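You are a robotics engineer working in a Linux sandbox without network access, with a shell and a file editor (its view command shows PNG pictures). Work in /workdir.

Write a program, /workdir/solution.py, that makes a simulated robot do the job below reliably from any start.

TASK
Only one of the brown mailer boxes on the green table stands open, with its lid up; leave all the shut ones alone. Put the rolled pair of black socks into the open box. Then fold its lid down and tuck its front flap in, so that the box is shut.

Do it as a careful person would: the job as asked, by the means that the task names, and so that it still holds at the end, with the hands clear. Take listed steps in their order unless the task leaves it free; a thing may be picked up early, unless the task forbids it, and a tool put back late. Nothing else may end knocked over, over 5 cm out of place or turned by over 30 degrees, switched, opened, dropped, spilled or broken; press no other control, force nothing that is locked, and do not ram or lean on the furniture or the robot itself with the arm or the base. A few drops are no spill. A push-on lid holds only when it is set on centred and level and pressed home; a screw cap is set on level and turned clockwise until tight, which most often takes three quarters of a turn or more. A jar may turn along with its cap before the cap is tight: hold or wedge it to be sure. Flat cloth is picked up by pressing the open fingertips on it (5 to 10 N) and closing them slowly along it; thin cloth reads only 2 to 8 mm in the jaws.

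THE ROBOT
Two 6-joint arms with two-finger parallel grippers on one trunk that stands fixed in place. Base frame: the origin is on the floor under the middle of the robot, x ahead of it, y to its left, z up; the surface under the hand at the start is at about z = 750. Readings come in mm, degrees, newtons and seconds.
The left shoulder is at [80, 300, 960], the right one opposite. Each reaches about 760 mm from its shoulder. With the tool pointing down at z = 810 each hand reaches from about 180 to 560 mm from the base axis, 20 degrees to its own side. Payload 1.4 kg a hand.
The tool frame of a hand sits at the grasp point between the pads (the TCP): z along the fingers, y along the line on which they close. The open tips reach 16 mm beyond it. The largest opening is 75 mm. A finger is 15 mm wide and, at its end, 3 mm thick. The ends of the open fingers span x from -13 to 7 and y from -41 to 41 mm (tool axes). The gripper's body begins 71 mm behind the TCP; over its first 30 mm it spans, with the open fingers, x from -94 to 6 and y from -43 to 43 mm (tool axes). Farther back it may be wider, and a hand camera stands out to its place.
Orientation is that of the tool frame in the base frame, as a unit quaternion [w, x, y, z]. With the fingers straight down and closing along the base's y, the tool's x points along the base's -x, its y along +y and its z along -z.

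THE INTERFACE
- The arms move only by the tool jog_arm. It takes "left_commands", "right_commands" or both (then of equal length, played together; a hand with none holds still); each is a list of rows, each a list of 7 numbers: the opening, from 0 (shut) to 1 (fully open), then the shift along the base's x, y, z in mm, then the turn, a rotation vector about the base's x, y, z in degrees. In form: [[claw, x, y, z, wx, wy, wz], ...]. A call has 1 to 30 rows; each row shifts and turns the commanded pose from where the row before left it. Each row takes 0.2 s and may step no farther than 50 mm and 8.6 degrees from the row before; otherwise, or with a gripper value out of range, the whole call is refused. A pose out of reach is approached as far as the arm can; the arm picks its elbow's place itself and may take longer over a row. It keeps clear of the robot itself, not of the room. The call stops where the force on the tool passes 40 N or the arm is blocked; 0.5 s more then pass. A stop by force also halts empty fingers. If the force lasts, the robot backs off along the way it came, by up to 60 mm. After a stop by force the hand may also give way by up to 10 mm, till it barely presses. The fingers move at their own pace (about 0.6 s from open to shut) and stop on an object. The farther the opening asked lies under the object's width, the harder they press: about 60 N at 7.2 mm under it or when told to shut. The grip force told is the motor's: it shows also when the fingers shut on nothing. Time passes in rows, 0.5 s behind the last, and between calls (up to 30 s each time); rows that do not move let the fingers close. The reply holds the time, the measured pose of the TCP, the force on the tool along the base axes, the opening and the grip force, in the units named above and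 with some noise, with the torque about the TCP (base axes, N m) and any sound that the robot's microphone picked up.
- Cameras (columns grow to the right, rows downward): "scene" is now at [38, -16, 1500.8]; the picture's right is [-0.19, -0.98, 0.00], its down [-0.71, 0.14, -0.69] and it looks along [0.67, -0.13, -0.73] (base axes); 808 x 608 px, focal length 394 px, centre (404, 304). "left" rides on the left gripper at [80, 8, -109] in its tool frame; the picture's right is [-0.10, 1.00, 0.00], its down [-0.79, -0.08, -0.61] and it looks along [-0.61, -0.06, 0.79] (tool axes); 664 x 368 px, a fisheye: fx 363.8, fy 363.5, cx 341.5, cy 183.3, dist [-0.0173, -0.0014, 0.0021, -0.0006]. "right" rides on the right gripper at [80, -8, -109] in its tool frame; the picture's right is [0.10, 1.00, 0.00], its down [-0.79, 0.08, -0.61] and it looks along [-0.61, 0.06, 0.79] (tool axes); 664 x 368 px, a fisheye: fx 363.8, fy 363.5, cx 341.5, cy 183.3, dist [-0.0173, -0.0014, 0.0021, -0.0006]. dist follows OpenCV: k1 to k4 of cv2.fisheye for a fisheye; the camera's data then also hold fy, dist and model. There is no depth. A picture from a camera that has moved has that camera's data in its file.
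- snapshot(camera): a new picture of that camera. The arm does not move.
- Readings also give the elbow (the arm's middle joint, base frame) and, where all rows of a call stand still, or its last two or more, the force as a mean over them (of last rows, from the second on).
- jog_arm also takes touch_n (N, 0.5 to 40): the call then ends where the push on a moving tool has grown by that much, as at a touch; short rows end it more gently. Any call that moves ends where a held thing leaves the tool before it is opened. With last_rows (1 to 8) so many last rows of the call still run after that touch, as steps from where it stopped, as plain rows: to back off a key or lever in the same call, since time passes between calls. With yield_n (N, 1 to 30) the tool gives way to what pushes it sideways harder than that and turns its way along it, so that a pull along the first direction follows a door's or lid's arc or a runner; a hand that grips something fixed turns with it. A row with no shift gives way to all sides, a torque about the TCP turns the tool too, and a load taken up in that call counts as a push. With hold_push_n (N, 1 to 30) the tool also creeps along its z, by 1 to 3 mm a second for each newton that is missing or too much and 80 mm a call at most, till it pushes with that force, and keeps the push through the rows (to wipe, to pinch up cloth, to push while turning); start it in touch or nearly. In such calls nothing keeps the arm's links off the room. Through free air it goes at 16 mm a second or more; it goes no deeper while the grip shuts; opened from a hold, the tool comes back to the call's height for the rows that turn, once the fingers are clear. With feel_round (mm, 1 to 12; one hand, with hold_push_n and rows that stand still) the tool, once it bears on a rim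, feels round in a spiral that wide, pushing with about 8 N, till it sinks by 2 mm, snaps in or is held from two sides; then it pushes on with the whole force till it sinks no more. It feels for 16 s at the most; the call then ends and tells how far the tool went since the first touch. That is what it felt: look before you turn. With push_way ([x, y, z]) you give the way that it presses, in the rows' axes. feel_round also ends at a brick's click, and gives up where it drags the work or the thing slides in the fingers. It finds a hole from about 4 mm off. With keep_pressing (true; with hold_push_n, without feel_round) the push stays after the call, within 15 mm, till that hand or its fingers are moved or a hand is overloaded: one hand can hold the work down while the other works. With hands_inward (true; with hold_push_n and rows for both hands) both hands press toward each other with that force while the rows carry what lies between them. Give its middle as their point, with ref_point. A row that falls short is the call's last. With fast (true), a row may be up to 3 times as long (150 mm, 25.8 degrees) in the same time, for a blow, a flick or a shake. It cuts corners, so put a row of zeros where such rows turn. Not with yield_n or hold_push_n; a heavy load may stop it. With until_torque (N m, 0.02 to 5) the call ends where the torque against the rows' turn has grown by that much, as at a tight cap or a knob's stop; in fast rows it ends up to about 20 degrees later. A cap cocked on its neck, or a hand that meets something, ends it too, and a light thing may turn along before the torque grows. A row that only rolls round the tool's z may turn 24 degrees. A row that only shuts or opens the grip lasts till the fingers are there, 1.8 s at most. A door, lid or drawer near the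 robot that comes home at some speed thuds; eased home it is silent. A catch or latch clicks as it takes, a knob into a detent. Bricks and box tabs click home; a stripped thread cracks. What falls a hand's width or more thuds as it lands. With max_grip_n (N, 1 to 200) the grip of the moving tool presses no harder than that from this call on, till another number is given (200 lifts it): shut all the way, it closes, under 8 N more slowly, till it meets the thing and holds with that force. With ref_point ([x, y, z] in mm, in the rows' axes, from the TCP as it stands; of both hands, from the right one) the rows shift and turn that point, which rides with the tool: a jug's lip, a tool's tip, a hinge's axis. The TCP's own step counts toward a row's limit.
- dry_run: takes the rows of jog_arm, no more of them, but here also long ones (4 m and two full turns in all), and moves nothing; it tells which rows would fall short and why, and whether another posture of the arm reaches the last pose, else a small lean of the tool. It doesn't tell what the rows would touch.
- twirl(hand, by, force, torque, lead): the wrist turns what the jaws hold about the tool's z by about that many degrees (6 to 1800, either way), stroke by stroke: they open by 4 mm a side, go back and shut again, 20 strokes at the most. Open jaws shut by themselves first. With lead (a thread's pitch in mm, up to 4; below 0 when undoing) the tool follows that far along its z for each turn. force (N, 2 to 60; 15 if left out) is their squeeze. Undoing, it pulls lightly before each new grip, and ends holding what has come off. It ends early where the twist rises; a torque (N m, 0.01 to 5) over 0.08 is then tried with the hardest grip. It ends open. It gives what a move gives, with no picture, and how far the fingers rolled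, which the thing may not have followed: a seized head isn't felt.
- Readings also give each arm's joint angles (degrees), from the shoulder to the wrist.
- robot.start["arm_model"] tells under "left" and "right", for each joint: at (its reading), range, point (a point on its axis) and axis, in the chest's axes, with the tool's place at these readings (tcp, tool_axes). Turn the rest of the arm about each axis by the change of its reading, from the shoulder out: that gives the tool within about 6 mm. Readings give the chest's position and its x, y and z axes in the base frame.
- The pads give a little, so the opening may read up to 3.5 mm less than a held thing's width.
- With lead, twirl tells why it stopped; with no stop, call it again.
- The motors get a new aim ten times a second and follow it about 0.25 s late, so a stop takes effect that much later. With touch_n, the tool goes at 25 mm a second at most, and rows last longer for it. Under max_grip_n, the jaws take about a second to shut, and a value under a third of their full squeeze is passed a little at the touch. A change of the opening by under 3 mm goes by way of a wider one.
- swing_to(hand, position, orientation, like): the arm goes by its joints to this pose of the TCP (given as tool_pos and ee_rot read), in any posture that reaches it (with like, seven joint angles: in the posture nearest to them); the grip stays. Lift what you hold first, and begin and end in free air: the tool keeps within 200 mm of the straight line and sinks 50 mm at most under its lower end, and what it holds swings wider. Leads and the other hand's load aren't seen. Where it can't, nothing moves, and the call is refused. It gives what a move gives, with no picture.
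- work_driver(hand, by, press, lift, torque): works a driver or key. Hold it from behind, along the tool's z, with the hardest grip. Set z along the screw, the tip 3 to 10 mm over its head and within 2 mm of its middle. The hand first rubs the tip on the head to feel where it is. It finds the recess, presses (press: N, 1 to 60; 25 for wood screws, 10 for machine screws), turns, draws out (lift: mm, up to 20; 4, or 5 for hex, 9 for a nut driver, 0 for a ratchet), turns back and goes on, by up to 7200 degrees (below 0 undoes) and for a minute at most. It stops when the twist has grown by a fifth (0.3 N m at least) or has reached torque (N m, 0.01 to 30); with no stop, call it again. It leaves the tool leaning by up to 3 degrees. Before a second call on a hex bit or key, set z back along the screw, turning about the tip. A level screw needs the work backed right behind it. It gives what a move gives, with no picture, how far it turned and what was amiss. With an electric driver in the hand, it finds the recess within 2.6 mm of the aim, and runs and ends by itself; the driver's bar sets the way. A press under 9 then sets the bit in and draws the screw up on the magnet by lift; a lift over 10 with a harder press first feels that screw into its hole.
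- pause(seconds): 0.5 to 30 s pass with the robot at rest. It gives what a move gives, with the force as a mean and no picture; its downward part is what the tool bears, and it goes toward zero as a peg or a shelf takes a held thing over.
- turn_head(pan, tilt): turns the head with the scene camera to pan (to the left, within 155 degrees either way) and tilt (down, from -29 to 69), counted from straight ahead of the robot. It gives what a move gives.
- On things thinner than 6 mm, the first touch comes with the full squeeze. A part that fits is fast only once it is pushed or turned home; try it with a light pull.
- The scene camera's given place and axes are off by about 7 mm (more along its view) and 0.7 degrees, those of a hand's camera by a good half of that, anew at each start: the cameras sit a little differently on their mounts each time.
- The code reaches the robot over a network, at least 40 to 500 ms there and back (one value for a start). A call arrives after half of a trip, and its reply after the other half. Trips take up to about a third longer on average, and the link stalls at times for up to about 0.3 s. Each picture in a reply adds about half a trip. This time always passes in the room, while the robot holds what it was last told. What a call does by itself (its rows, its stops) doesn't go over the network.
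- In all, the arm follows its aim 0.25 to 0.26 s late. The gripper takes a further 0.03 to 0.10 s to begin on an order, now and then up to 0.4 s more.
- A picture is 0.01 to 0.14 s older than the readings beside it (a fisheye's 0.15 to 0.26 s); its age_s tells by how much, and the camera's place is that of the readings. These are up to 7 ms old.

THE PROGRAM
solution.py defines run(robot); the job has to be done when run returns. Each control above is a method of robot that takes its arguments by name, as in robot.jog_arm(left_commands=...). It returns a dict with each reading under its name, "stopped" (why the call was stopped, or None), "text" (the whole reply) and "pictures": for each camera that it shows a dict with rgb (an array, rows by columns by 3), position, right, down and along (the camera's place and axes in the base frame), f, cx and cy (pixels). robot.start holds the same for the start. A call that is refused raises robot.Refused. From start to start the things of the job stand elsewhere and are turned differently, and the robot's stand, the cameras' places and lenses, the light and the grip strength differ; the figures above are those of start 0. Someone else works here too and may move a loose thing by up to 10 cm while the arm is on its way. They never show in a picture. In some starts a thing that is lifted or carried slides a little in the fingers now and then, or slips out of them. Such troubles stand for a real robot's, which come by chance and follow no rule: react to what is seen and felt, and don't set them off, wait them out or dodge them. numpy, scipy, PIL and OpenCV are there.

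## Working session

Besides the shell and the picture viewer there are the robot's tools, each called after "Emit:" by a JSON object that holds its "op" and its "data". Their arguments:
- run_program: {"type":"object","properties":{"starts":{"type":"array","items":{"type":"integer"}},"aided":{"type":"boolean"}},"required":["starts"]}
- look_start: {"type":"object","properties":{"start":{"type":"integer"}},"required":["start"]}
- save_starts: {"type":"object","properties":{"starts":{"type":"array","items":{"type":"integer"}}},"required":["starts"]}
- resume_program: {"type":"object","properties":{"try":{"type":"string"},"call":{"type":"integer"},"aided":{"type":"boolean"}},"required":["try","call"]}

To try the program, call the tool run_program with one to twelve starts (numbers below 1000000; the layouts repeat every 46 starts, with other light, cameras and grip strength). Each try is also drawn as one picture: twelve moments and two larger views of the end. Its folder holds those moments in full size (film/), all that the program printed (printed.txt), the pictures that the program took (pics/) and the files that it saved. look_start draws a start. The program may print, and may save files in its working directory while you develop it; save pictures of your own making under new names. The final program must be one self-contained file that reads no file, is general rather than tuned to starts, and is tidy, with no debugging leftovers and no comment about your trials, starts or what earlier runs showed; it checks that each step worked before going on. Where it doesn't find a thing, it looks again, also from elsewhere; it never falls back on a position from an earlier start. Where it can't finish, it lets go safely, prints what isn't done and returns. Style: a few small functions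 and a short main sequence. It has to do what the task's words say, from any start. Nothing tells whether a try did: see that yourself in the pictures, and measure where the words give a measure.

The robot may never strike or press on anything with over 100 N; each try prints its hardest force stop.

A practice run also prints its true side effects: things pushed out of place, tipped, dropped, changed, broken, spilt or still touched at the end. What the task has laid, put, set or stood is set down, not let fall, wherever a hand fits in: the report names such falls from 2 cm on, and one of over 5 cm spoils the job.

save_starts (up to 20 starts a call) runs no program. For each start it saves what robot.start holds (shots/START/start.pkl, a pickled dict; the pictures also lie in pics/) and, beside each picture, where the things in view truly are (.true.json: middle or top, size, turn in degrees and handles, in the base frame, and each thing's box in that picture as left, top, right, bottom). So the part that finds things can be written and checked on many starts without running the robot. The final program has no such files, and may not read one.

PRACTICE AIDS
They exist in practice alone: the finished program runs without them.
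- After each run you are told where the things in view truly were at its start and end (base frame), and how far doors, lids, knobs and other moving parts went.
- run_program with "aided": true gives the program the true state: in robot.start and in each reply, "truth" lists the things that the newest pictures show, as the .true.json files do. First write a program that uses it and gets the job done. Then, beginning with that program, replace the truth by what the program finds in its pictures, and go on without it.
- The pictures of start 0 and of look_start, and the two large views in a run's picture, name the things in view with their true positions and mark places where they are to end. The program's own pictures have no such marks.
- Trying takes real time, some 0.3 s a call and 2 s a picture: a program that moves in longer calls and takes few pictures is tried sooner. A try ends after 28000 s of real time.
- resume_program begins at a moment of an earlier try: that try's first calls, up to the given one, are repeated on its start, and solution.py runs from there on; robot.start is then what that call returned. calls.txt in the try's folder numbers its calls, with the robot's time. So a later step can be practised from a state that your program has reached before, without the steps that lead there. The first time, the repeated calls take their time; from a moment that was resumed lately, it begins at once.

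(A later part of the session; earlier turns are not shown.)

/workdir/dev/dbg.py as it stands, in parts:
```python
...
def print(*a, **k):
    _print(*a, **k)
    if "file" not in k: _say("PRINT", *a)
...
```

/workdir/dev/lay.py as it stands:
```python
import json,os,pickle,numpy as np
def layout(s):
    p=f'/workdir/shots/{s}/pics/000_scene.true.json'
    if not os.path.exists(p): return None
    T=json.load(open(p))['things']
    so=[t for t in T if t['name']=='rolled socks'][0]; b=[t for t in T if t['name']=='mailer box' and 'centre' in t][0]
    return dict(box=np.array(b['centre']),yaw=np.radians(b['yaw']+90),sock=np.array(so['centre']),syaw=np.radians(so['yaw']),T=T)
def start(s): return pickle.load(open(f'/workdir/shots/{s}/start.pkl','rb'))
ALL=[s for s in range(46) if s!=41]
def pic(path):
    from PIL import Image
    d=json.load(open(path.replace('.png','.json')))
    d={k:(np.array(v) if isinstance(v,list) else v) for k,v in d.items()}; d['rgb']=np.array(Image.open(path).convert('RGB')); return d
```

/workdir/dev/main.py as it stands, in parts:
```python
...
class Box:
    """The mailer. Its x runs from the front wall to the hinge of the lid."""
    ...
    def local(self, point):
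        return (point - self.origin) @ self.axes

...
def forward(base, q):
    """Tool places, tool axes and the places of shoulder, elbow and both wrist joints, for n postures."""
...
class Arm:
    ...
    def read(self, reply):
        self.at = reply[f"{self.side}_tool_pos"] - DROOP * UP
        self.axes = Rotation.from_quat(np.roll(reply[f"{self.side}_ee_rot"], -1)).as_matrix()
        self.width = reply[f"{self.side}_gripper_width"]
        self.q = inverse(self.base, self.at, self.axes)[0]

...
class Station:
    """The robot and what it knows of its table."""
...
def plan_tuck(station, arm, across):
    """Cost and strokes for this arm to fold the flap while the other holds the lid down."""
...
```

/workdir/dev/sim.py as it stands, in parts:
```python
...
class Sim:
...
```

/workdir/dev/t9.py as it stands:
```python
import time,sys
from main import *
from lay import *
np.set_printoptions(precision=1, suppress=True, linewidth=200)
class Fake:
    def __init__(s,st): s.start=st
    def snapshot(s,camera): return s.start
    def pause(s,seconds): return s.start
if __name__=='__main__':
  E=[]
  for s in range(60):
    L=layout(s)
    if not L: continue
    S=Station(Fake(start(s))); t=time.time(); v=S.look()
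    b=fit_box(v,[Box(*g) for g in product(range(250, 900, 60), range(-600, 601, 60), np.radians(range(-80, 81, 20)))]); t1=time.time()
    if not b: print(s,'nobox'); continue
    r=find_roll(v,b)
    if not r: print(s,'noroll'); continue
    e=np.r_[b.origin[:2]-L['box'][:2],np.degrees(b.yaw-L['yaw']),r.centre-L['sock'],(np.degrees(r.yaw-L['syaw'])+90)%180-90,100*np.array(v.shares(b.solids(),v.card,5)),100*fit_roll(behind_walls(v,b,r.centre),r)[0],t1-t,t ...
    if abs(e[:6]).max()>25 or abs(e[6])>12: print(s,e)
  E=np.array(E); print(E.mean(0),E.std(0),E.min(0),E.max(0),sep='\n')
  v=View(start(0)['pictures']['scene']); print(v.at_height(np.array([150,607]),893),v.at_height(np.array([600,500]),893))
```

```bash
cd /workdir/dev; sed -n '/stow_socks/,$p' ../runs/022_start58/log.txt | cut -c1-250 | head -70
```

```text
stow_socks[33.3s] ========
cheapest[0.0s] reach the front wall 6.1
cheapest[0.0s] find a clear way 4.1
jog[0.0s] #62 r t=157.3 n=26 at=[204.4 256.4 927.2] err=[ 3.  -1.7  4.5] 0.8 q=[ 67  52  47  53 -16  66] F=[-5.5, -11.8, -2.7] w=0.0 ff=89.9 bl=79.8 box=[384, 260, 792],-90.0,0 socks=[388, 264, 780],None,None
jog[0.0s] #63 r t=160.8 n=13 at=[214.8 261.5 823.5] err=[-5.5  1.6 -2.3] 1.5 q=[69 64 45 49 -7 64] F=[2.5, 7.7, 0.2] w=0.0 ff=89.9 bl=79.1 box=[385, 260, 792],-90.0,0 socks=[389, 264, 780],None,None
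jog[0.0s] #64 r t=163.1 n=7 at=[236.8 263.4 835. ] err=[-8.5  3.6  9.2] 1.5 q=[67 66 38 53 -8 62] F=[-5.5, -10.2, 0.2] w=0.0 ff=89.9 bl=76.4 box=[395, 261, 792],-90.0,0 socks=[398, 265, 780],None,None
jog[0.0s] #65 r t=166.8 n=14 at=[200.3 258.6 913. ] err=[-1.1  0.5 -9.7] 1.0 q=[ 67  54  47  52 -16  66] F=[4.6, 12.6, 0.6] w=0.0 ff=89.9 bl=75.0 box=[395, 261, 792],-90.0,0 socks=[398, 265, 780],None,None
cheapest[0.0s] find a clear way 4.1
jog[0.0s] #66 r t=173.9 n=27 at=[ 235.7 -416.1  978.9] err=[3.2 1.9 0. ] 0.5 q=[-34 -14 115  68   0   0] F=[1.0, -1.2, 0.0] w=0.0 ff=89.9 bl=75.0 box=[395, 261, 792],-90.0,0 socks=[398, 265, 780],None,None
  #68 snap scene ff=89.9 bl=75.0 box=[395, 261, 792],-90.0,0 socks=[398, 265, 780],None,None
fit_box[2.4s] 385.4 265.8 -89.8 lid 78.6 flap 114.3 [97.2 20.5 99.2]
make_room[4.6s] ========
cheapest[0.0s] reach behind the lid 0.3
cheapest[0.0s] sweep the lid down 2.9
cheapest[0.0s] find a clear way 0.2
jog[0.0s] #69 l t=182.5 n=2 at=[114.8 502.9 977.7] err=[-1.1  1.5 -1.2] 0.3 q=[ 75 -14 115  68   0   0] F=[-0.3, 1.3, 0.0] w=0.0 ff=89.9 bl=75.0 box=[395, 261, 792],-90.0,0 socks=[398, 265, 780],None,None
cheapest[0.0s] find a clear way 2.9
jog[0.0s] #70 r t=188.6 n=26 at=[ 538.5   34.5 1029. ] err=[ 0.3 -2.4  3.2] 0.8 q=[ 18  56  46  29 -66  68] F=[-8.7, -1.9, -1.8] w=0.0 ff=89.9 bl=75.0 box=[395, 261, 792],-90.0,0 socks=[398, 265, 780],None,None
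  #72 snap scene ff=89.9 bl=75.0 box=[395, 261, 792],-90.0,0 socks=[398, 265, 780],None,None
fit_box[1.7s] 385.6 265.9 -89.9 lid 78.2 flap 118.2 [97.2 20.1 99.3]
  #73 !! ['heard: thud'] None
jog[0.0s] #73 r t=198.1 n=24 at=[393.8 128.6 958.2] err=[ 2.  -0.7 -3.3] 0.4 q=[ 36  50  56  48 -48  59] F=[0.1, -1.3, 0.4] w=0.0 ff=79.5 bl=-0.0 box=[395, 261, 792],-90.0,0 socks=[398, 265, 780],None,None
  #76 snap scene ff=79.5 bl=-0.0 box=[395, 261, 792],-90.0,0 socks=[398, 265, 780],None,None
fit_box[1.6s] 384.7 265.5 -90.8 lid 0.1 flap 81.0 [98.6  0.  91.5]
fold_lid[6.4s] ========
cheapest[0.0s] reach the front flap 23.1
cheapest[0.0s] find a clear way 2.9
jog[0.0s] #77 r t=215.3 n=26 at=[ 235.9 -417.7  979. ] err=[3.4 0.3 0.1] 0.4 q=[-34 -14 114  68   0   0] F=[3.2, 0.1, 0.7] w=0.0 ff=79.5 bl=-0.0 box=[395, 261, 792],-90.0,0 socks=[398, 265, 780],None,None
cheapest[0.0s] find a clear way 2.3
jog[0.0s] #78 l t=219.0 n=14 at=[389.  293.3 906.5] err=[-4.3 -0.5 -0.3] 0.5 q=[-4 17 99 57 -6  1] F=[-6.6, 0.2, -1.9] w=0.0 ff=79.5 bl=-0.0 box=[395, 261, 792],-90.0,0 socks=[398, 265, 780],None,None
cheapest[0.0s] find a clear way 3.9
jog[0.0s] #79 r t=225.3 n=27 at=[172.6 151.3 891.5] err=[ 1.9 -2.2  2.7] 0.7 q=[ 66  46  61  62 -30  -8] F=[-3.7, -8.0, -0.7] w=0.0 ff=79.5 bl=-0.0 box=[395, 261, 792],-90.0,0 socks=[398, 265, 780],None,None
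  #81 snap scene ff=79.5 bl=-0.0 box=[395, 261, 792],-90.0,0 socks=[398, 265, 780],None,None
fit_box[1.5s] 384.0 265.1 -91.0 lid -0.8 flap 81.4 [96.4  0.  42.8]
jog[0.0s] #82 l t=230.9 n=6 at=[394.  292.7 851.4] err=[-0.5 -0.7  2.5] 0.8 q=[ -5  26 101  51  -7   3] F=[1.9, 0.5, 1.5] w=0.0 ff=79.5 bl=-0.0 box=[395, 261, 792],-90.0,0 socks=[398, 265, 780],None,None
jog[0.0s] #83 l t=233.4 n=8 at=[391.4 293.1 839.4] err=[ 8.9 -0.5 34.5] 2.9 q=[ -6  24 106  45  -8   3] F=[1.7, -1.0, 20.4] w=0.0 ff=79.5 bl=-0.0 box=[395, 261, 792],-90.0,0 socks=[398, 265, 780],None,None
jog[0.0s] #84 r t=237.7 n=17 at=[203.1 155.3 797.9] err=[-2.1 -0.8  2.5] 1.2 q=[ 72  59  55  60  -6 -19] F=[1.4, 1.0, 0.4] w=0.0 ff=38.7 bl=-0.0 box=[395, 261, 792],-90.0,0 socks=[398, 265, 780],None,None
jog[0.0s] #85 r t=238.8 n=1 at=[206.5 156.  798.9] err=[-5.7  0.   3.5] 0.7 q=[ 72  59  54  60  -6 -19] F=[-5.3, -11.5, -0.9] w=0.0 ff=38.1 bl=-0.0 box=[395, 261, 792],-90.0,0 socks=[398, 265, 780],None,None
jog[0.0s] #86 r t=240.0 n=1 at=[213.6 156.6 799.8] err=[-5.6  0.7  4.4] 0.7 q=[ 71  60  53  61  -6 -20] F=[-6.0, -11.9, -0.1] w=0.0 ff=33.0 bl=-0.0 box=[395, 261, 792],-90.0,0 socks=[398, 265, 780],None,None
jog[0.0s] #87 r t=241.1 n=1 at=[217.5 156.9 800. ] err=[-8.7  1.2  4.6] 0.8 q=[ 71  61  52  62  -6 -20] F=[-5.2, -7.7, 0.2] w=0.0 ff=29.3 bl=-0.0 box=[395, 261, 792],-90.0,0 socks=[398, 265, 780],None,None
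jog[0.0s] #88 r t=242.2 n=1 at=[222.8 156.6 799.5] err=[-10.4   1.    4.1] 1.1 q=[ 70  62  50  63  -7 -21] F=[-5.4, -9.1, 0.6] w=0.0 ff=24.0 bl=-0.0 box=[395, 261, 792],-90.0,0 socks=[398, 265, 780],None,None
jog[0.0s] #89 r t=243.3 n=1 at=[226.8 156.5 798.7] err=[-13.4   1.    3.3] 1.5 q=[ 69  63  48  64  -7 -21] F=[-5.5, -7.8, 0.2] w=0.0 ff=19.3 bl=-0.0 box=[395, 261, 792],-90.0,0 socks=[398, 265, 780],None,None
jog[0.0s] #90 r t=244.4 n=1 at=[228.2 156.3 798.7] err=[-19.    0.9   3.3] 2.2 q=[ 69  64  46  65  -7 -22] F=[-5.8, -8.1, -0.1] w=0.0 ff=18.4 bl=-0.0 box=[395, 261, 792],-90.0,0 socks=[398, 265, 780],None,None
jog[0.0s] #91 r t=245.6 n=1 at=[228.3 155.9 799. ] err=[-25.9   0.6   3.6] 3.4 q=[ 69  65  43  68  -8 -22] F=[-9.7, -9.9, -0.2] w=0.0 ff=18.4 bl=-0.0 box=[395, 261, 792],-90.0,0 socks=[398, 265, 780],None,None
jog[0.0s] #92 r t=246.7 n=1 at=[228.3 155.5 799.1] err=[-32.9   0.4   3.7] 4.4 q=[ 69  66  41  69  -9 -22] F=[-12.6, -12.0, 1.8] w=0.0 ff=18.4 bl=-0.0 box=[395, 261, 792],-90.0,0 socks=[398, 265, 780],None,None
jog[0.0s] #93 r t=250.8 n=16 at=[171.5 152.8 882.4] err=[ 0.8 -0.7 -6.4] 0.8 q=[ 66  48  60  63 -30  -8] F=[5.7, 12.4, 0.7] w=0.0 ff=18.4 bl=-0.0 box=[395, 261, 792],-90.0,0 socks=[398, 265, 780],None,None
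jog[0.0s] #94 l t=252.6 n=4 at=[391.  295.  901.6] err=[-2.3  1.2 -5.2] 1.1 q=[-5 19 98 57 -7  1] F=[6.3, -0.9, -1.1] w=0.0 ff=18.5 bl=-0.0 box=[395, 261, 792],-90.0,0 socks=[398, 265, 780],None,None
cheapest[0.0s] find a clear way 3.9
jog[0.0s] #95 r t=258.9 n=27 at=[ 236.5 -417.1  980.6] err=[4.  0.9 1.7] 0.5 q=[-34 -14 114  69   0   0] F=[3.3, -2.1, 1.8] w=0.0 ff=18.5 bl=-0.0 box=[395, 261, 792],-90.0,0 socks=[398, 265, 780],None,None
cheapest[0.0s] find a clear way 1.5
jog[0.0s] #96 l t=261.2 n=7 at=[233.4 420.3 978. ] err=[ 0.9  2.3 -0.9] 0.7 q=[ 34 -14 114  69  -1   0] F=[4.5, 2.2, 1.6] w=0.0 ff=18.5 bl=-0.0 box=[395, 261, 792],-90.0,0 socks=[398, 265, 780],None,None
  #98 snap scene ff=18.5 bl=-0.0 box=[395, 261, 792],-90.0,0 socks=[398, 265, 780],None,None
fit_box[1.6s] 384.9 265.6 -90.9 lid -0.6 flap 18.5 [ 98.1   0.  100. ]
PRINT tuck_flap: the front flap still stands out
  #100 snap scene ff=18.5 bl=-0.0 box=[395, 261, 792],-90.0,0 socks=[398, 265, 780],None,None
fit_box[1.7s] 384.6 265.5 -90.8 lid -0.5 flap 17.9 [ 97.8   0.  100. ]
let_go[1.8s] ========
cheapest[0.0s] reach the front flap 23.2
cheapest[0.0s] find a clear way 1.4
jog[0.0s] #101 l t=275.6 n=7 at=[387.7 293.  906.6] err=[-5.5 -0.6 -0.2] 0.5 q=[-4 17 99 57 -6  1] F=[-2.5, 0.8, 0.3] w=0.0 ff=18.5 bl=-0.0 box=[395, 261, 792],-90.0,0 socks=[398, 265, 780],None,None
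cheapest[0.0s] find a clear way 3.9
jog[0.0s] #102 r t=281.9 n=27 at=[173.2 151.3 892.4] err=[ 2.7 -2.3  3.6] 0.6 q=[ 66  47  61  63 -30  -8] F=[-3.6, -6.6, -0.9] w=0.0 ff=18.5 bl=-0.0 box=[395, 261, 792],-90.0,0 socks=[398, 265, 780],None,None
  #104 snap scene ff=18.5 bl=-0.0 box=[395, 261, 792],-90.0,0 socks=[398, 265, 780],None,None
fit_box[1.5s] 385.4 265.6 -90.9 lid -6.0 flap 19.7 [96.7  0.  40.5]
jog[0.0s] #105 l t=287.6 n=6 at=[394.  292.7 851.1] err=[-0.3 -0.6  2.2] 0.8 q=[ -5  26 101  51  -7   4] F=[0.8, 1.2, 1.8] w=0.0 ff=18.5 bl=-0.0 box=[395, 261, 792],-90.0,0 socks=[398, 265, 780],None,None
jog[0.0s] #106 l t=290.1 n=8 at=[391.2 293.1 839.6] err=[ 8.9 -0.4 34.7] 2.9 q=[ -6  24 106  45  -8   3] F=[2.3, -1.2, 20.8] w=0.0 ff=18.5 bl=-0.0 box=[395, 261, 792],-90.0,0 socks=[398, 265, 780],None,None
jog[0.0s] #107 r t=294.4 n=17 at=[207.4 156.2 797.7] err=[2.4 0.  2.3] 0.6 q=[ 72  59  55  60  -6 -19] F=[-0.3, -1.8, -0.6] w=0.0 ff=18.5 bl=-0.0 box=[395, 261, 792],-90.0,0 socks=[398, 265, 780],None,None
jog[0.0s] #108 r t=295.5 n=1 at=[210.9 158.8 801.4] err=[-1.1  2.7  6. ] 0.9 q=[ 72  59  54  60  -6 -19] F=[-4.4, -12.5, 0.4] w=0.0 ff=18.5 bl=-0.0 box=[395, 261, 792],-90.0,0 socks=[398, 265, 780],None,None
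jog[0.0s] #109 r t=296.6 n=1 at=[218.3 158.  800.7] err=[-0.7  2.   5.3] 0.6 q=[ 71  61  52  61  -6 -20] F=[-4.1, -6.9, -0.5] w=0.0 ff=18.5 bl=-0.0 box=[395, 261, 792],-90.0,0 socks=[398, 265, 780],None,None
jog[0.0s] #110 r t=297.7 n=1 at=[225.  158.4 800.8] err=[-1.   2.6  5.4] 0.6 q=[ 70  61  50  62  -6 -21] F=[-2.4, -6.2, 0.5] w=0.0 ff=18.5 bl=-0.0 box=[395, 261, 792],-90.0,0 socks=[398, 265, 780],None,None
```

```bash
cd /workdir/dev; sed -n '70,72p' ../runs/022_start3/calls.txt | cut -c1-400; ls ../runs/022_start3; cat > t41.py <<'E'
import sys,re,glob,numpy as np
import main as M
for d in sorted(sum([glob.glob(f'/workdir/runs/{p}*') for p in sys.argv[1:]],[])):
    L=open(d+'/log.txt').read().split('\n')
    try: k=[i for i,l in enumerate(L) if l.startswith('fold_lid')][0]
    except IndexError: continue
    out=[]
    for l in L[k:]:
        if l.startswith('fit_box') and 'none' not in l:
            x,y,yaw=map(float,l.split()[1:4]); box=M.Box(x,y,np.radians(yaw+90))
        if 'thud' in l: out.append('THUD')
        if l.startswith('PRINT'): out.append('|')
        if l.startswith('jog') and ' n=1 ' in l:
            g=lambda n:np.array(re.search(n+r'=\[([^]]*)\]',l)[1].replace(',',' ').split(),float)
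            side=l.split()[2]; base=np.array([60,300*(1 if side=='l' else -1),952.])
            R=M.forward(base,np.radians(g(' q')))[1][0]
            tip=box.local(g(' at')+R@M.TIP)
            ff=re.search(r'ff=(\S+)',l); ff=float(ff[1]) if ff else 0
            b=g('box') if 'box=' in l else np.zeros(3)
            if not out or out[-1]=='|': b0=b; out.append(f"{side} z.in={R[:,2]@box.axes[:,0]:.2f} z.z={R[2,2]:.2f} fiterr={box.local(b)[0]:.0f}:")
            out.append(f"({tip[0]+151:.0f} h{tip[2]:.0f} e{-g('err')@box.axes[:,0]:.0f} f{ff:.0f} s{np.linalg.norm(b-b0):.0f})")
    print(d[14:],' '.join(out))
E
python3 t41.py 018 019 020 021 022 2>&1 | tail -30 | cut -c1-330
```

```text
70 174.1 s jog_arm
71 175.2 s jog_arm
72 176.4 s jog_arm
calls.txt
film
film.png
log.txt
pics
printed.txt
solution.py
018_start15 r z.in=0.10 z.z=-0.95 fiterr=-23: (159 h145 e2 f79 s0) THUD (-27 h36 e3 f0 s4) |
018_start24 l z.in=0.69 z.z=-0.73 fiterr=1: (-24 h29 e6 f26 s0) (-19 h27 e8 f20 s0) (-14 h25 e9 f14 s0) (-9 h25 e11 f9 s0) (-3 h24 e12 f2 s0) THUD (-0 h21 e16 f0 s1) |
018_start45 l z.in=0.72 z.z=-0.70 fiterr=7: (-26 h40 e4 f20 s0) (-20 h38 e5 f14 s2) (-16 h39 e8 f12 s5) (-8 h38 e7 f7 s8) (-1 h38 e7 f3 s11) THUD (3 h34 e10 f0 s13) |
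019_start14 l z.in=0.59 z.z=-0.81 fiterr=0: (-30 h27 e9 f31 s0) (-25 h24 e11 f25 s0) (-21 h23 e14 f19 s0) (-16 h21 e16 f13 s0) (-10 h20 e17 f6 s0) THUD (-6 h19 e19 f0 s0) |
019_start42 l z.in=0.72 z.z=-0.69 fiterr=0: (-19 h34 e2 f17 s0) (-14 h33 e4 f11 s0) (-9 h32 e5 f4 s0) (-5 h27 e9 f1 s0) THUD (-4 h23 e14 f0 s0) |
019_start8 l z.in=0.71 z.z=-0.70 fiterr=6: (-28 h32 e4 f38 s0) (-24 h30 e7 f32 s0) (-20 h27 e9 f26 s0) (-15 h25 e11 f20 s0) (-9 h24 e12 f13 s0) (-3 h22 e13 f6 s0) THUD (2 h20 e15 f0 s0) |
020_start12 | | | |
020_start2 r z.in=0.58 z.z=-0.81 fiterr=8: (-25 h30 e5 f47 s0) (-19 h29 e5 f39 s0) (-14 h28 e7 f32 s0) (-10 h25 e10 f26 s0) (-5 h23 e12 f18 s1) (-1 h22 e15 f11 s1) (7 h21 e15 f2 s2) THUD (12 h20 e16 f0 s9) |
020_start42 l z.in=0.72 z.z=-0.69 fiterr=5: (-14 h35 e1 f16 s0) (-9 h33 e2 f10 s0) (-5 h33 e5 f6 s0) (-1 h28 e8 f2 s0) THUD (1 h23 e13 f0 s0) |
020_start6 l z.in=0.70 z.z=-0.72 fiterr=5: (-31 h32 e6 f35 s0) (-25 h30 e6 f29 s0) (-19 h28 e7 f23 s0) (-14 h27 e9 f18 s0) (-8 h26 e10 f12 s1) (-2 h25 e11 f7 s2) THUD (5 h26 e11 f0 s3) |
020_start73 l z.in=0.73 z.z=-0.68 fiterr=13: (-26 h24 e4 f31 s0) (-22 h22 e7 f27 s0) (-17 h20 e9 f23 s0) (-11 h18 e10 f19 s0) (-6 h17 e12 f14 s0) (1 h15 e12 f9 s0) (7 h15 e13 f5 s0) THUD (12 h14 e15 f0 s0) |
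020_start9 l z.in=0.69 z.z=-0.72 fiterr=4: (-28 h27 e8 f31 s0) (-22 h26 e8 f25 s0) (-17 h24 e11 f20 s0) (-11 h22 e12 f14 s1) (-6 h21 e13 f9 s1) (0 h21 e14 f3 s1) THUD (3 h17 e18 f0 s1) |
021_start12 | | | |
021_start42 l z.in=0.70 z.z=-0.71 fiterr=0: (-27 h30 e3 f23 s0) (-22 h29 e6 f18 s0) (-17 h27 e7 f13 s0) (-12 h26 e9 f8 s0) (-6 h22 e10 f2 s0) THUD (-3 h18 e15 f0 s0) |
021_start54 l z.in=0.68 z.z=-0.74 fiterr=1: (-30 h27 e7 f32 s0) (-25 h25 e9 f26 s0) (-20 h22 e10 f19 s0) (-15 h21 e13 f14 s0) (-9 h20 e14 f7 s0) THUD (-3 h20 e14 f0 s0) |
021_start73 l z.in=0.60 z.z=-0.80 fiterr=-1: (-26 h29 e5 f27 s0) (-22 h27 e8 f22 s0) (-18 h26 e10 f18 s0) (-12 h24 e11 f12 s0) (-6 h25 e12 f7 s0) (1 h24 e13 f1 s0) THUD (2 h20 e18 f0 s1) |
022_start1 l z.in=0.66 z.z=-0.74 fiterr=1: (-27 h29 e5 f26 s0) (-22 h27 e7 f22 s0) (-17 h25 e9 f17 s0) (-12 h24 e11 f12 s0) (-6 h22 e11 f6 s0) (-0 h22 e13 f2 s0) THUD (2 h20 e18 f0 s0) |
022_start10 l z.in=0.76 z.z=-0.66 fiterr=-8: (-30 h29 e5 f20 s0) (-24 h27 e6 f14 s0) (-18 h25 e8 f8 s0) (-11 h25 e7 f1 s1) THUD (-4 h26 e8 f0 s7) |
022_start13 r z.in=0.60 z.z=-0.80 fiterr=10: (-26 h30 e4 f38 s0) (-20 h30 e5 f33 s0) (-16 h28 e8 f29 s0) (-11 h27 e10 f23 s0) (-5 h25 e11 f18 s1) (1 h24 e12 f12 s1) (8 h25 e12 f4 s2) THUD (12 h25 e14 f0 s2) |
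022_start3 l z.in=0.76 z.z=-0.64 fiterr=-7: (-23 h31 e3 f13 s0) (-18 h30 e4 f7 s0) (-11 h30 e5 f1 s0) (-10 h22 e10 f0 s0) (-8 h19 e16 f0 s1) (-4 h16 e18 f0 s5) (5 h17 e16 f0 s14) (10 h16 e18 f0 s19) (16 h16 e19 f0 s24) (22 h14 e20 f0 s30) (27 h12 e21 f0 s35) |
022_start4 r z.in=0.58 z.z=-0.82 fiterr=2: (-29 h27 e7 f32 s0) (-21 h27 e7 f25 s1) (-17 h26 e10 f20 s1) (-12 h24 e12 f14 s1) (-6 h23 e13 f7 s1) (-0 h23 e14 f1 s2) THUD (4 h22 e16 f0 s7) |
022_start5 l z.in=0.64 z.z=-0.76 fiterr=5: (-32 h24 e9 f34 s0) (-28 h22 e13 f29 s0) (-24 h20 e15 f24 s0) (-20 h19 e17 f17 s0) (-14 h17 e19 f10 s0) (-9 h17 e21 f4 s0) THUD (-6 h16 e25 f0 s0) |
022_start58 r z.in=-0.06 z.z=-0.99 fiterr=11: (-26 h34 e6 f38 s0) (-18 h35 e6 f33 s0) (-15 h35 e9 f29 s0) (-10 h35 e10 f24 s0) (-6 h34 e13 f19 s0) (-4 h34 e19 f18 s0) (-4 h34 e26 f18 s0) (-5 h34 e33 f18 s0) | r z.in=-0.06 z.z=-0.99 fiterr=10: (-23 h37 e1 f18 s0) (-15 h36 e1 f18 s0) (-9 h36 e1 f18 s0) (-6 h36 e6 f18 s0) (-5 h36 e
```

```bash
cd /workdir/dev; cat sim.py | head -90
```

```text
"""kinematic dry simulation of all planners with truth in place of vision:  python3 sim.py [noise_mm] [layouts...]"""
import sys,time,main,traceback
from main import *
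from lay import *
np.set_printoptions(precision=1, suppress=True, linewidth=200)
class Sim:
    class Refused(Exception): pass
    def __init__(s,n,noise):
        s.start=start(n); L=layout(n); g=np.random.default_rng(n+int(time.time()))
        s.P={k:np.array(s.start[k+'_tool_pos']) for k in SIDES}; s.R={k:Rotation.from_quat(np.roll(s.start[k+'_ee_rot'],-1)) for k in SIDES}; s.W={k:75. for k in SIDES}
        s.box=Box(*(L['box'][:2]+noise*g.uniform(-1,1,2)),L['yaw']); s.roll=Roll(*(L['sock'][:2]+noise*g.uniform(-1,1,2)),773.5,L['syaw']); s.held=None; s.rows=0; s.stage=''; s.room={}; s.trav=False
    def rep(s):
        d=dict(s.start); d['stopped']=None; d['text']=''
        for k in SIDES: d[k+'_tool_pos']=s.P[k]; d[k+'_ee_rot']=np.roll(s.R[k].as_quat(),1); d[k+'_gripper_width']=s.W[k]
        return d
    def jog_arm(s,**kw):
        for k in SIDES:
            Q=[];base=np.array([60,300*SIDES[k],960.])
            for r in kw.get(k+'_commands',[]):
                assert np.linalg.norm(r[1:4])<=50 and np.linalg.norm(r[4:])<=8.6 and 0<=r[0]<=1
                s.P[k]=s.P[k]+r[1:4]; s.R[k]=Rotation.from_rotvec(r[4:],degrees=True)*s.R[k]; s.W[k]=75*r[0]; s.rows+=1
                if r[0]==0 and s.stage=='stow_socks' and np.linalg.norm(s.P[k]-s.roll.centre)<30: s.held=k
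                if s.held==k:
                    s.W[k]=max(28,s.W[k]); x=s.R[k].as_matrix()[:,1]; s.roll=Roll(*(s.P[k]-8*UP),np.arctan2(x[1],x[0])+np.pi/2)
                    if r[0]>0: s.held=None
                Q.append(inverse(base,s.P[k],s.R[k].as_matrix())[0])
            if Q and (s.trav or s.stage in('stow_socks','find_box')):
                c,r,w=balls(base-8*UP,np.array(Q),s.W[k]); room=500-np.sqrt(crowding((c+[0,0,1e4],r,0*w),[(a+[0,0,1e4],b,h) for a,b,h in s.box.blocks()],500).max())*508
                key='trav' if s.trav else 'pick'; s.room[key]=min(s.room.get(key,(999,)),(round(room),[f'{f.name}:{f.lineno}' for f in traceback.extract_stack() if f.name in ('close_in','pick_up','set_down','lay_in','stow_socks','find_box','fold_lid','tuck_flap','make_room','let_go')][-1]))
        return s.rep()
    def pause(s,seconds):
        if s.stage=='make_room': s.box=Box(*(s.box.origin+22*s.box.axes[:,0])[:2],s.box.yaw)
        if seconds>1: s.box=replace(s.box,lid=0,flap=80)
        return s.rep()
    def snapshot(s,camera): return s.start
    def turn_head(s,**k): return s.rep()
log=[]
main.camera_offset=lambda *a: np.zeros(3)
main.fit_box=lambda v,g,*a,**k: replace(R.box,flap=0) if any(b.flap==0 for b in g) and R.stage=='tuck_flap' else R.box
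main.find_roll=lambda *a:R.roll
main.fit_roll=lambda v,k,g:(1,g)
_c=main.cheapest
def ch(plans,what):
    plans=list(plans); c=min([p[0] for p in plans],default=np.inf); w=what.split()[0][:2]+'_'+what.split()[-1]
    if c>(10 if w=="fi_way" else 6) and (not log or not log[-1].startswith(w)): log.append(f'{w} {c:.1f}')
    r=_c(plans,what)
    for a in r:
        pass
    return r
main.cheapest=ch
_t=Station.travel
def tr(*a,**k):
    R.trav=True
    try: _t(*a,**k)
    finally: R.trav=False
Station.travel=tr
_a=main.attempt
def at(step,*a): R.stage=step.__name__; return _a(step,*a)
main.attempt=at
main.print=lambda *a: None if 'is shut' in a[0] else log.append('!!'+' '.join(a))
if __name__=='__main__':
  for n in list(map(int,sys.argv[2:])) or ALL:
    R=Sim(n,float(sys.argv[1])); log.clear(); t=time.time(); main.run(R); print(n,' '.join(log),*[v for v in R.room.values() if v[0]<12],R.rows,f'{time.time()-t:.0f}s',flush=True)
```

```bash
cd /workdir/dev; cat > t42.py <<'E'
from sim import *
import sim
sim.R=R=Sim(12,0); st=Station(R)
for x in (384,395,405,415,425):
    st.box=Box(x,261,0,0,80)
    for arm in st.arms:
        for across in (0,110,150):
            r=plan_tuck(st,arm,across)
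            if len(r)>1:
                p,Rm,_=forward(arm.base,r[2]); print(x,arm.side,across,f'{r[0]:.1f}','z',Rm[-1,:,2].round(2)*10,'x',Rm[-1,:,0].round(2)*10,'z0',Rm[1,:,2].round(2)*10)
            else: print(x,arm.side,across,r)
E
OMP_NUM_THREADS=1 python3 t42.py 2>&1 | tail -32
```

```text
384 left 0 23.9 z [ 0.7  2.6 -9.6] x [ 0.2 -9.7 -2.6] z0 [-4.4  1.1 -8.9]
384 left 110 23.5 z [ 0.7  2.6 -9.6] x [ 0.2 -9.7 -2.6] z0 [-4.4  1.1 -8.9]
384 left 150 24.2 z [ 0.7  2.6 -9.6] x [ 0.2 -9.7 -2.6] z0 [-4.4  1.1 -8.9]
384 right 0 25.8 z [ 1.7  4.7 -8.7] x [-0.3 -8.8 -4.8] z0 [-3.8  4.9 -7.8]
384 right 110 22.4 z [ 0.7  2.6 -9.6] x [ 0.2 -9.7 -2.6] z0 [-3.7  2.2 -9. ]
384 right 150 22.6 z [ 0.7  2.6 -9.6] x [ 0.2 -9.7 -2.6] z0 [-3.7  2.2 -9. ]
395 left 0 18.5 z [ 2.  -3.4 -9.2] x [-1.9  9.1 -3.8] z0 [-4.3 -1.7 -8.9]
395 left 110 19.0 z [ 1.7  3.6 -9.2] x [ 0.4 -9.3 -3.6] z0 [-3.1  1.6 -9.4]
395 left 150 19.7 z [ 1.7  3.6 -9.2] x [ 0.4 -9.3 -3.6] z0 [-3.1  1.6 -9.4]
395 right 0 19.4 z [ 1.7  3.6 -9.2] x [ 0.4 -9.3 -3.6] z0 [-3.3  5.  -8. ]
395 right 110 16.0 z [ 1.7  3.6 -9.2] x [ 0.4 -9.3 -3.6] z0 [-3.1  1.6 -9.4]
395 right 150 16.4 z [ 1.7  3.6 -9.2] x [ 0.4 -9.3 -3.6] z0 [-3.   1.1 -9.5]
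405 left 0 16.1 z [ 2.  -3.4 -9.2] x [-1.9  9.1 -3.8] z0 [-2.8 -0.7 -9.6]
405 left 110 14.3 z [ 2.4 -4.7 -8.5] x [-1.2  8.5 -5.1] z0 [-2.8 -0.7 -9.6]
405 left 150 15.0 z [ 2.4 -4.7 -8.5] x [-1.2  8.5 -5.1] z0 [-2.8 -0.7 -9.6]
405 right 0 16.4 z [ 3.2  4.7 -8.2] x [-0.1 -8.7 -5. ] z0 [-2.2  4.9 -8.5]
405 right 110 11.7 z [ 2.   0.6 -9.8] x [ 1.2 -9.9 -0.4] z0 [-2.   2.  -9.6]
405 right 150 12.4 z [ 2.   0.6 -9.8] x [ 1.2 -9.9 -0.4] z0 [-2.   2.  -9.6]
415 left 0 10.7 z [ 3.4  3.6 -8.7] x [-0.  -9.2 -3.8] z0 [-1.6  0.4 -9.9]
415 left 110 13.0 z [ 2.3  4.  -8.9] x [ 1.3 -9.2 -3.8] z0 [-1.6  0.4 -9.9]
415 left 150 13.6 z [ 2.3  4.  -8.9] x [ 1.3 -9.2 -3.8] z0 [-1.6  0.4 -9.9]
415 right 0 9.6 z [ 3.2  4.7 -8.2] x [-0.1 -8.7 -5. ] z0 [-1.1  4.7 -8.8]
415 right 110 9.7 z [ 3.2  1.5 -9.4] x [-1.7 -9.6 -2.1] z0 [-1.5  2.  -9.7]
415 right 150 10.1 z [ 2.7 -1.4 -9.5] x [ 0.8 -9.8  1.6] z0 [-1.6  0.4 -9.9]
425 left 0 9.6 z [ 3.4  3.6 -8.7] x [-0.  -9.2 -3.8] z0 [-1.6  0.4 -9.9]
425 left 110 11.6 z [ 2.9 -4.3 -8.6] x [ 0.6  9.  -4.3] z0 [-0.3 -2.  -9.8]
425 left 150 12.2 z [ 2.9 -4.3 -8.6] x [ 0.6  9.  -4.3] z0 [-0.3 -2.  -9.8]
425 right 0 8.7 z [ 3.4  4.5 -8.3] x [-1.1 -8.5 -5.1] z0 [-1.7  5.3 -8.3]
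425 right 110 7.5 z [ 3.4  3.6 -8.7] x [-0.  -9.2 -3.8] z0 [-0.1  2.6 -9.7]
425 right 150 8.2 z [ 3.4  3.6 -8.7] x [-0.  -9.2 -3.8] z0 [-0.1  2.6 -9.7]
```

```bash
cd /workdir/runs; for d in 018* 019* 02*; do grep -B1 '^tuck_flap' $d/log.txt | head -1 | sed "s/^/$d /" | cut -c1-90; done; cat /workdir/dev/t40.py; cat /workdir/dev/t24.py
```

```text
018_start15 fit_box[1.6s] 637.0 -211.7 -131.6 lid -4.3 flap -3.9 [100.    2.9 100. ]
018_start24 fit_box[1.8s] 509.7 -6.7 -134.5 lid -1.3 flap 6.3 [ 99.6   0.7 100. ]
018_start45 fit_box[2.0s] 589.1 -101.5 -89.0 lid -0.2 flap 0.1 [ 97.   0. 100.]
019_start14 fit_box[1.5s] 482.6 -33.6 -131.3 lid -0.5 flap 1.9 [ 98.5   2.2 100. ]
019_start42 fit_box[1.4s] 543.0 -138.7 -133.8 lid 1.6 flap 4.8 [ 98.9   2.5 100. ]
019_start8 fit_box[1.5s] 600.2 -222.6 -139.8 lid 0.3 flap -2.5 [ 99.1  22.5 100. ]
020_start2 fit_box[1.7s] 553.2 -9.1 -45.2 lid -2.2 flap 2.9 [ 99.8   0.9 100. ]
020_start42 fit_box[1.7s] 555.5 -121.0 -133.7 lid -1.8 flap 0.1 [ 99.6   1.9 100. ]
020_start6 fit_box[1.6s] 551.5 -96.4 -93.7 lid -0.8 flap -3.0 [ 99.9   8.4 100. ]
020_start73 fit_box[1.6s] 527.8 -32.9 -131.8 lid -0.9 flap 1.6 [ 97.6   1.3 100. ]
020_start9 fit_box[1.7s] 523.3 -100.9 -135.4 lid 0.3 flap -3.6 [100.   1. 100.]
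021_start42 fit_box[1.7s] 551.8 -116.5 -133.5 lid -1.8 flap -0.5 [ 99.6   2.  100. ]
021_start54 fit_box[1.7s] 604.0 -228.0 -138.7 lid 0.4 flap 0.4 [ 98.8  22.8 100. ]
021_start73 fit_box[1.4s] 539.8 -43.0 -131.4 lid -0.5 flap 0.9 [ 98.1   2.2 100. ]
022_start1 fit_box[2.2s] 465.0 -102.8 -134.9 lid -0.2 flap -2.9 [100.    0.6 100. ]
022_start10 fit_box[1.4s] 611.9 -164.8 -127.9 lid -0.4 flap -0.2 [ 99.4   3.5 100. ]
022_start13 fit_box[1.6s] 607.5 -25.0 -45.2 lid -1.9 flap 1.9 [ 98.5   4.1 100. ]
022_start3 fit_box[1.9s] 570.9 -67.6 -147.0 lid -0.2 flap 1.7 [ 99.9   1.3 100. ]
022_start4 fit_box[1.8s] 541.9 -24.0 -46.0 lid -1.3 flap 2.9 [ 96.9   1.1 100. ]
022_start5 fit_box[1.6s] 516.3 -74.6 -134.5 lid -1.1 flap -0.1 [ 97.5   0.3 100. ]
from snaps import *
import pickle,sys
from multiprocessing import Pool
D=pickle.load(open('set.pkl','rb'))
def blacks(P,c,tops,t0,t1):
    raw=cv2.GaussianBlur(P["rgb"].astype(np.float32),(0,0),0.8); rgb=raw+4
    bright,(red,yellow)=rgb.max(2),-np.diff(np.log(rgb)).transpose(2,0,1)
    for tint in (0.2,0.08):
        grey=(np.hypot(red,yellow)<tint)&(bright<240)
        red,yellow=red-np.median(red[grey]),yellow-np.median(yellow[grey])
    tint=np.hypot(red,yellow)*bright/(bright+c)
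    return [np.minimum(4-4*bright/top,(t0-tint)/t1).clip(-1,1) for top in tops]
def ft(view,black,guess,ky,kp):
    size=view.focal[0]*ROLL_WIDE/np.linalg.norm(guess.centre-view.place); x=x0=np.array(astuple(guess))
    for blur,step in (size,12),(size/4,4):
        w=view.contrast(black,blur)
        x=fit(lambda x:view.overlap(Roll(*x).solids(),w)-size*blur*(1e-4*(x[2]-773.5)**2+ky*(x[3]-x0[3])**2+kp*((x[:2]-x0[:2])**2).sum()),x,step*np.array([1,1,.5,.03]))
    r=Roll(*x); i,a,s=view.shares(r.solids(),black,round(size/3))
    return (i-a)*min(1,s/.45),r
def one(a):
    i,(c,tops,t0,t1,ky,kp)=a; n,P,place,seen,t,yaw,aw=D[i]; g=np.random.default_rng(i)
    v=View(P); v.place=place; v.seen=seen.astype(np.float32)
    guess=Roll(*(t[:2]+g.normal(size=2)*12),773.5,yaw)
    m,r=max((ft(v,b,guess,ky,kp) for b in blacks(P,c,tops,t0,t1)),key=lambda f:f[0])
    return m,(r.centre-t)@unit(t-place),np.degrees(r.yaw-yaw)
if __name__=='__main__':
  for cfg in sys.argv[1:]:
    with Pool(2) as p: R=np.array(p.map(one,[(i,eval(cfg)) for i in range(len(D))]))
    e=R[:,1]; print(cfg,'mean %.1f mad %.1f n>20 %d'%(np.median(e),np.mean(np.minimum(abs(e),40)),(abs(e)>20).sum()),'match',(100*np.percentile(R[:,0],[0,3,10,50])).round(),[f'{D[i][0]}:{e[i]:.0f}' for i in np.argsort(-abs(e))[:7]],flush=True)
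"""all roll candidates (match, ground) on saved starts and run pictures"""
from snaps import *
from t9 import Fake
import main,sys,inspect
src=inspect.getsource(find_roll).replace('        if match > 0.55','        C.append((match,ground,roll))\n        if match > 0.55'); main.C=C=[]; exec(src,main.__dict__)
main.camera_offset=lambda *a: np.zeros(3)
good=[];bad=[]
def test(name,v,b,t):
    C.clear(); r=main.find_roll(v,b)
    for m,g,c in C:
        (good if np.linalg.norm(c.centre-t)<55 else bad).append((round(float(m),2),round(float(g),2),name,c.centre[:2].astype(int).tolist()))
    if not r or np.linalg.norm(r.centre-t)>55: print('MISS',name,r and r.centre)
if sys.argv[1]=='s':
  for s in range(60):
    L=layout(s)
    if L: v=Station(Fake(start(s))).look(); test(s,v,fit_box(v,[Box(*L['box'][:2],L['yaw'])]),L['sock'])
else:
  for run in sum([sorted(glob.glob(f'../runs/{p}*')) for p in sys.argv[1:]],[]):
    for f,v,T in snaps(run):
        if T['lid']>40 and T['sock'][2]<800 and T['box'][0]<800: test(f[8:-10].replace('start','').replace('/pics',''),v,fit_box(v,[Box(*T['box'][:2],np.radians(T['box'][2]+90))]),T['sock'])
print(len(good),'good: lowest match',sorted(good)[:4],'lowest ground',sorted(good,key=lambda g:g[1])[:4]); print('bad',sorted(bad,key=lambda g:-min(g[0]-.55,g[1]-.4))[:4])
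```

```bash
cd /workdir/dev; OMP_NUM_THREADS=1 python3 t40.py "30,(150,115,80),.16,.09,3,0" "30,(150,115,80),.16,.09,3,3e-5" "30,(150,115,80),.16,.09,1,0" "30,(140,90),.16,.09,3,0" "30,(150,115,80),.16,.09,1,5e-5" 2>&1 | tail
```

```text
30,(150,115,80),.16,.09,3,0 mean -2.4 mad 7.7 n>20 10 match [ 0. 74. 81. 89.] ['19_42/11:-45', '19_42/13:-45', '19_42/14:-43', '19_42/15:-42', '19_42/12:-30', '22_7/10:27', '20_42/10:-23']
30,(150,115,80),.16,.09,3,3e-5 mean -2.3 mad 7.4 n>20 9 match [ 0. 74. 81. 89.] ['19_42/13:-45', '19_42/11:-44', '19_42/14:-44', '19_42/15:-42', '19_42/12:-30', '22_7/2:27', '22_7/10:27']
30,(150,115,80),.16,.09,1,0 mean -2.1 mad 8.4 n>20 15 match [ 0. 76. 82. 89.] ['19_42/13:-45', '19_42/11:-45', '19_42/14:-44', '19_42/15:-42', '22_7/10:32', '22_7/2:31', '19_42/12:-30']
30,(140,90),.16,.09,3,0 mean -3.0 mad 7.7 n>20 8 match [ 0. 71. 78. 89.] ['19_42/11:-43', '19_42/13:-42', '19_42/14:-42', '19_42/15:-39', '19_42/12:-32', '19_27/2:-24', '20_42/10:-23']
30,(150,115,80),.16,.09,1,5e-5 mean -2.1 mad 8.0 n>20 12 match [ 0. 76. 82. 89.] ['19_42/11:-44', '19_42/13:-44', '19_42/14:-43', '19_42/15:-41', '22_7/8:31', '19_42/12:-30', '22_7/10:29']
```

```bash
cd /workdir/dev; cat > t43.py <<'E'
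import re,glob,numpy as np,sys
for d in sorted(glob.glob('/workdir/runs/0[12]*')):
    try: L=open(d+'/log.txt').read().split('\n')
    except: continue
    last={}; out=[]
    for l in L:
        if l.startswith(('pick_up',)): break
        for n in ('socks','box'):
            m=re.search(n+r'=\[([^]]*)\]',l)
            if m:
                p=np.array(m[1].split(','),float)
                if n in last and 12<np.linalg.norm(p-last[n])<200 and p[2]<800: out.append(f"{n} {last[n][:2]}->{p[:2]} {np.linalg.norm(p-last[n]):.0f} r={np.hypot(p[0]-60,p[1]-300):.0f} {re.search(r'#[0-9]+',l)[0]}")
                last[n]=p
    if last: print(d[14:],*out[:2])
E
python3 t43.py 2>&1 | tail -50; python3 - <<'E'
import sys; sys.path.insert(0,'/workdir/dev')
import os; os.chdir('/workdir/dev')
from lay import *
import numpy as np
o=[]
for n in ALL:
    L=layout(n); d=L['sock'][:2]-[60,300]; a=np.degrees(np.arcsin(abs(np.sin(L['syaw']-np.arctan2(d[1],d[0])))))
    o.append((round(np.hypot(*d)),round(a),n))
print(sorted(o)[::-1])
E
```

```text
010_start0 socks [680. 156.]->[626. 235.] 96 r=570 #21 socks [631. 234.]->[616. 227.] 17 r=561 #58
011_start0
012_start12
012_start15 socks [735. 137.]->[764. 133.] 29 r=724 #29
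012_start2
012_start24 socks [766. 220.]->[797. 219.] 31 r=741 #28 socks [786. 215.]->[799. 208.] 16 r=745 #45
012_start6
012_start8 socks [752. 204.]->[767. 190.] 21 r=716 #45 socks [768. 185.]->[782. 186.] 14 r=731 #62
013_start12
013_start15 socks [733. 144.]->[751. 140.] 19 r=709 #30
013_start24 socks [766. 220.]->[690. 222.] 76 r=635 #19
013_start45 socks [515. 233.]->[547. 187.] 56 r=500 #19 socks [547. 187.]->[564. 162.] 30 r=523 #21
015_start12
015_start24 socks [766. 220.]->[797. 219.] 31 r=741 #22
016_start24 socks [766. 220.]->[798. 219.] 32 r=742 #20 socks [793. 220.]->[782. 219.] 20 r=727 #23
017_start24 socks [766. 220.]->[795. 219.] 29 r=739 #25 socks [801. 226.]->[761. 244.] 65 r=703 #44
018_start15 socks [737. 136.]->[752. 112.] 28 r=717 #31
018_start24 socks [766. 220.]->[797. 219.] 31 r=741 #17
018_start27 socks [786. 267.]->[807. 261.] 22 r=748 #24
018_start45
019_start14
019_start27 socks [786. 267.]->[848. 200.] 91 r=794 #13
019_start42 socks [773. 192.]->[811. 248.] 68 r=753 #13 socks [811. 248.]->[797. 245.] 15 r=739 #33
019_start8 socks [752. 204.]->[775. 182.] 32 r=725 #20
020_start12
020_start2
020_start42 socks [771. 189.]->[781. 172.] 20 r=732 #24 socks [782. 172.]->[790. 153.] 21 r=745 #39
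020_start6 socks [448. 265.]->[496. 213.] 71 r=445 #16
020_start73 socks [786. 267.]->[817. 257.] 33 r=758 #20 socks [813. 258.]->[825. 254.] 13 r=766 #41
020_start9 socks [694. 100.]->[683.  91.] 15 r=657 #16
021_start12
021_start42 socks [770. 188.]->[780. 178.] 14 r=730 #23
021_start54 socks [752. 204.]->[775. 182.] 32 r=725 #20
021_start73 socks [786. 267.]->[816. 258.] 31 r=757 #20
022_start1 socks [677.  91.]->[596. 122.] 87 r=565 #13
022_start10 socks [723. 202.]->[733. 198.] 12 r=681 #20
022_start13
022_start3 socks [692. 245.]->[702. 180.] 66 r=653 #13
022_start4
022_start5
022_start58 socks [266. 616.]->[264. 598.] 18 r=361 #16 socks [264. 598.]->[259. 553.] 45 r=322 #18
022_start7 socks [755. 205.]->[797. 219.] 44 r=741 #21 socks [797. 219.]->[817. 227.] 22 r=761 #23
[(727, 75, 27), (721, 70, 42), (713, 28, 18), (712, 40, 26), (711, 85, 24), (701, 40, 7), (699, 56, 8), (693, 88, 15), (683, 48, 39), (672, 62, 34), (670, 81, 22), (670, 13, 10), (665, 34, 9), (660, 64, 37), (651, 5, 1), (646, 79, 16), (645, 37, 44), (641, 6, 19), (639, 24, 32), (637, 49, 0), (634, 17, 3), (630, 8, 11), (615, 74, 31), (615, 54, 43), (602, 56, 30), (602, 45, 21), (600, 5, 40), (597, 33, 14), (590, 76, 33), (587, 33, 38), (583, 33, 25), (568, 58, 28), (561, 34, 5), (553, 74, 36), (535, 3, 20), (460, 46, 45), (390, 50, 6), (377, 75, 12), (357, 66, 35), (348, 14, 29), (342, 85, 23), (337, 18, 2), (315, 6, 17), (269, 52, 13), (259, 15, 4)]
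```

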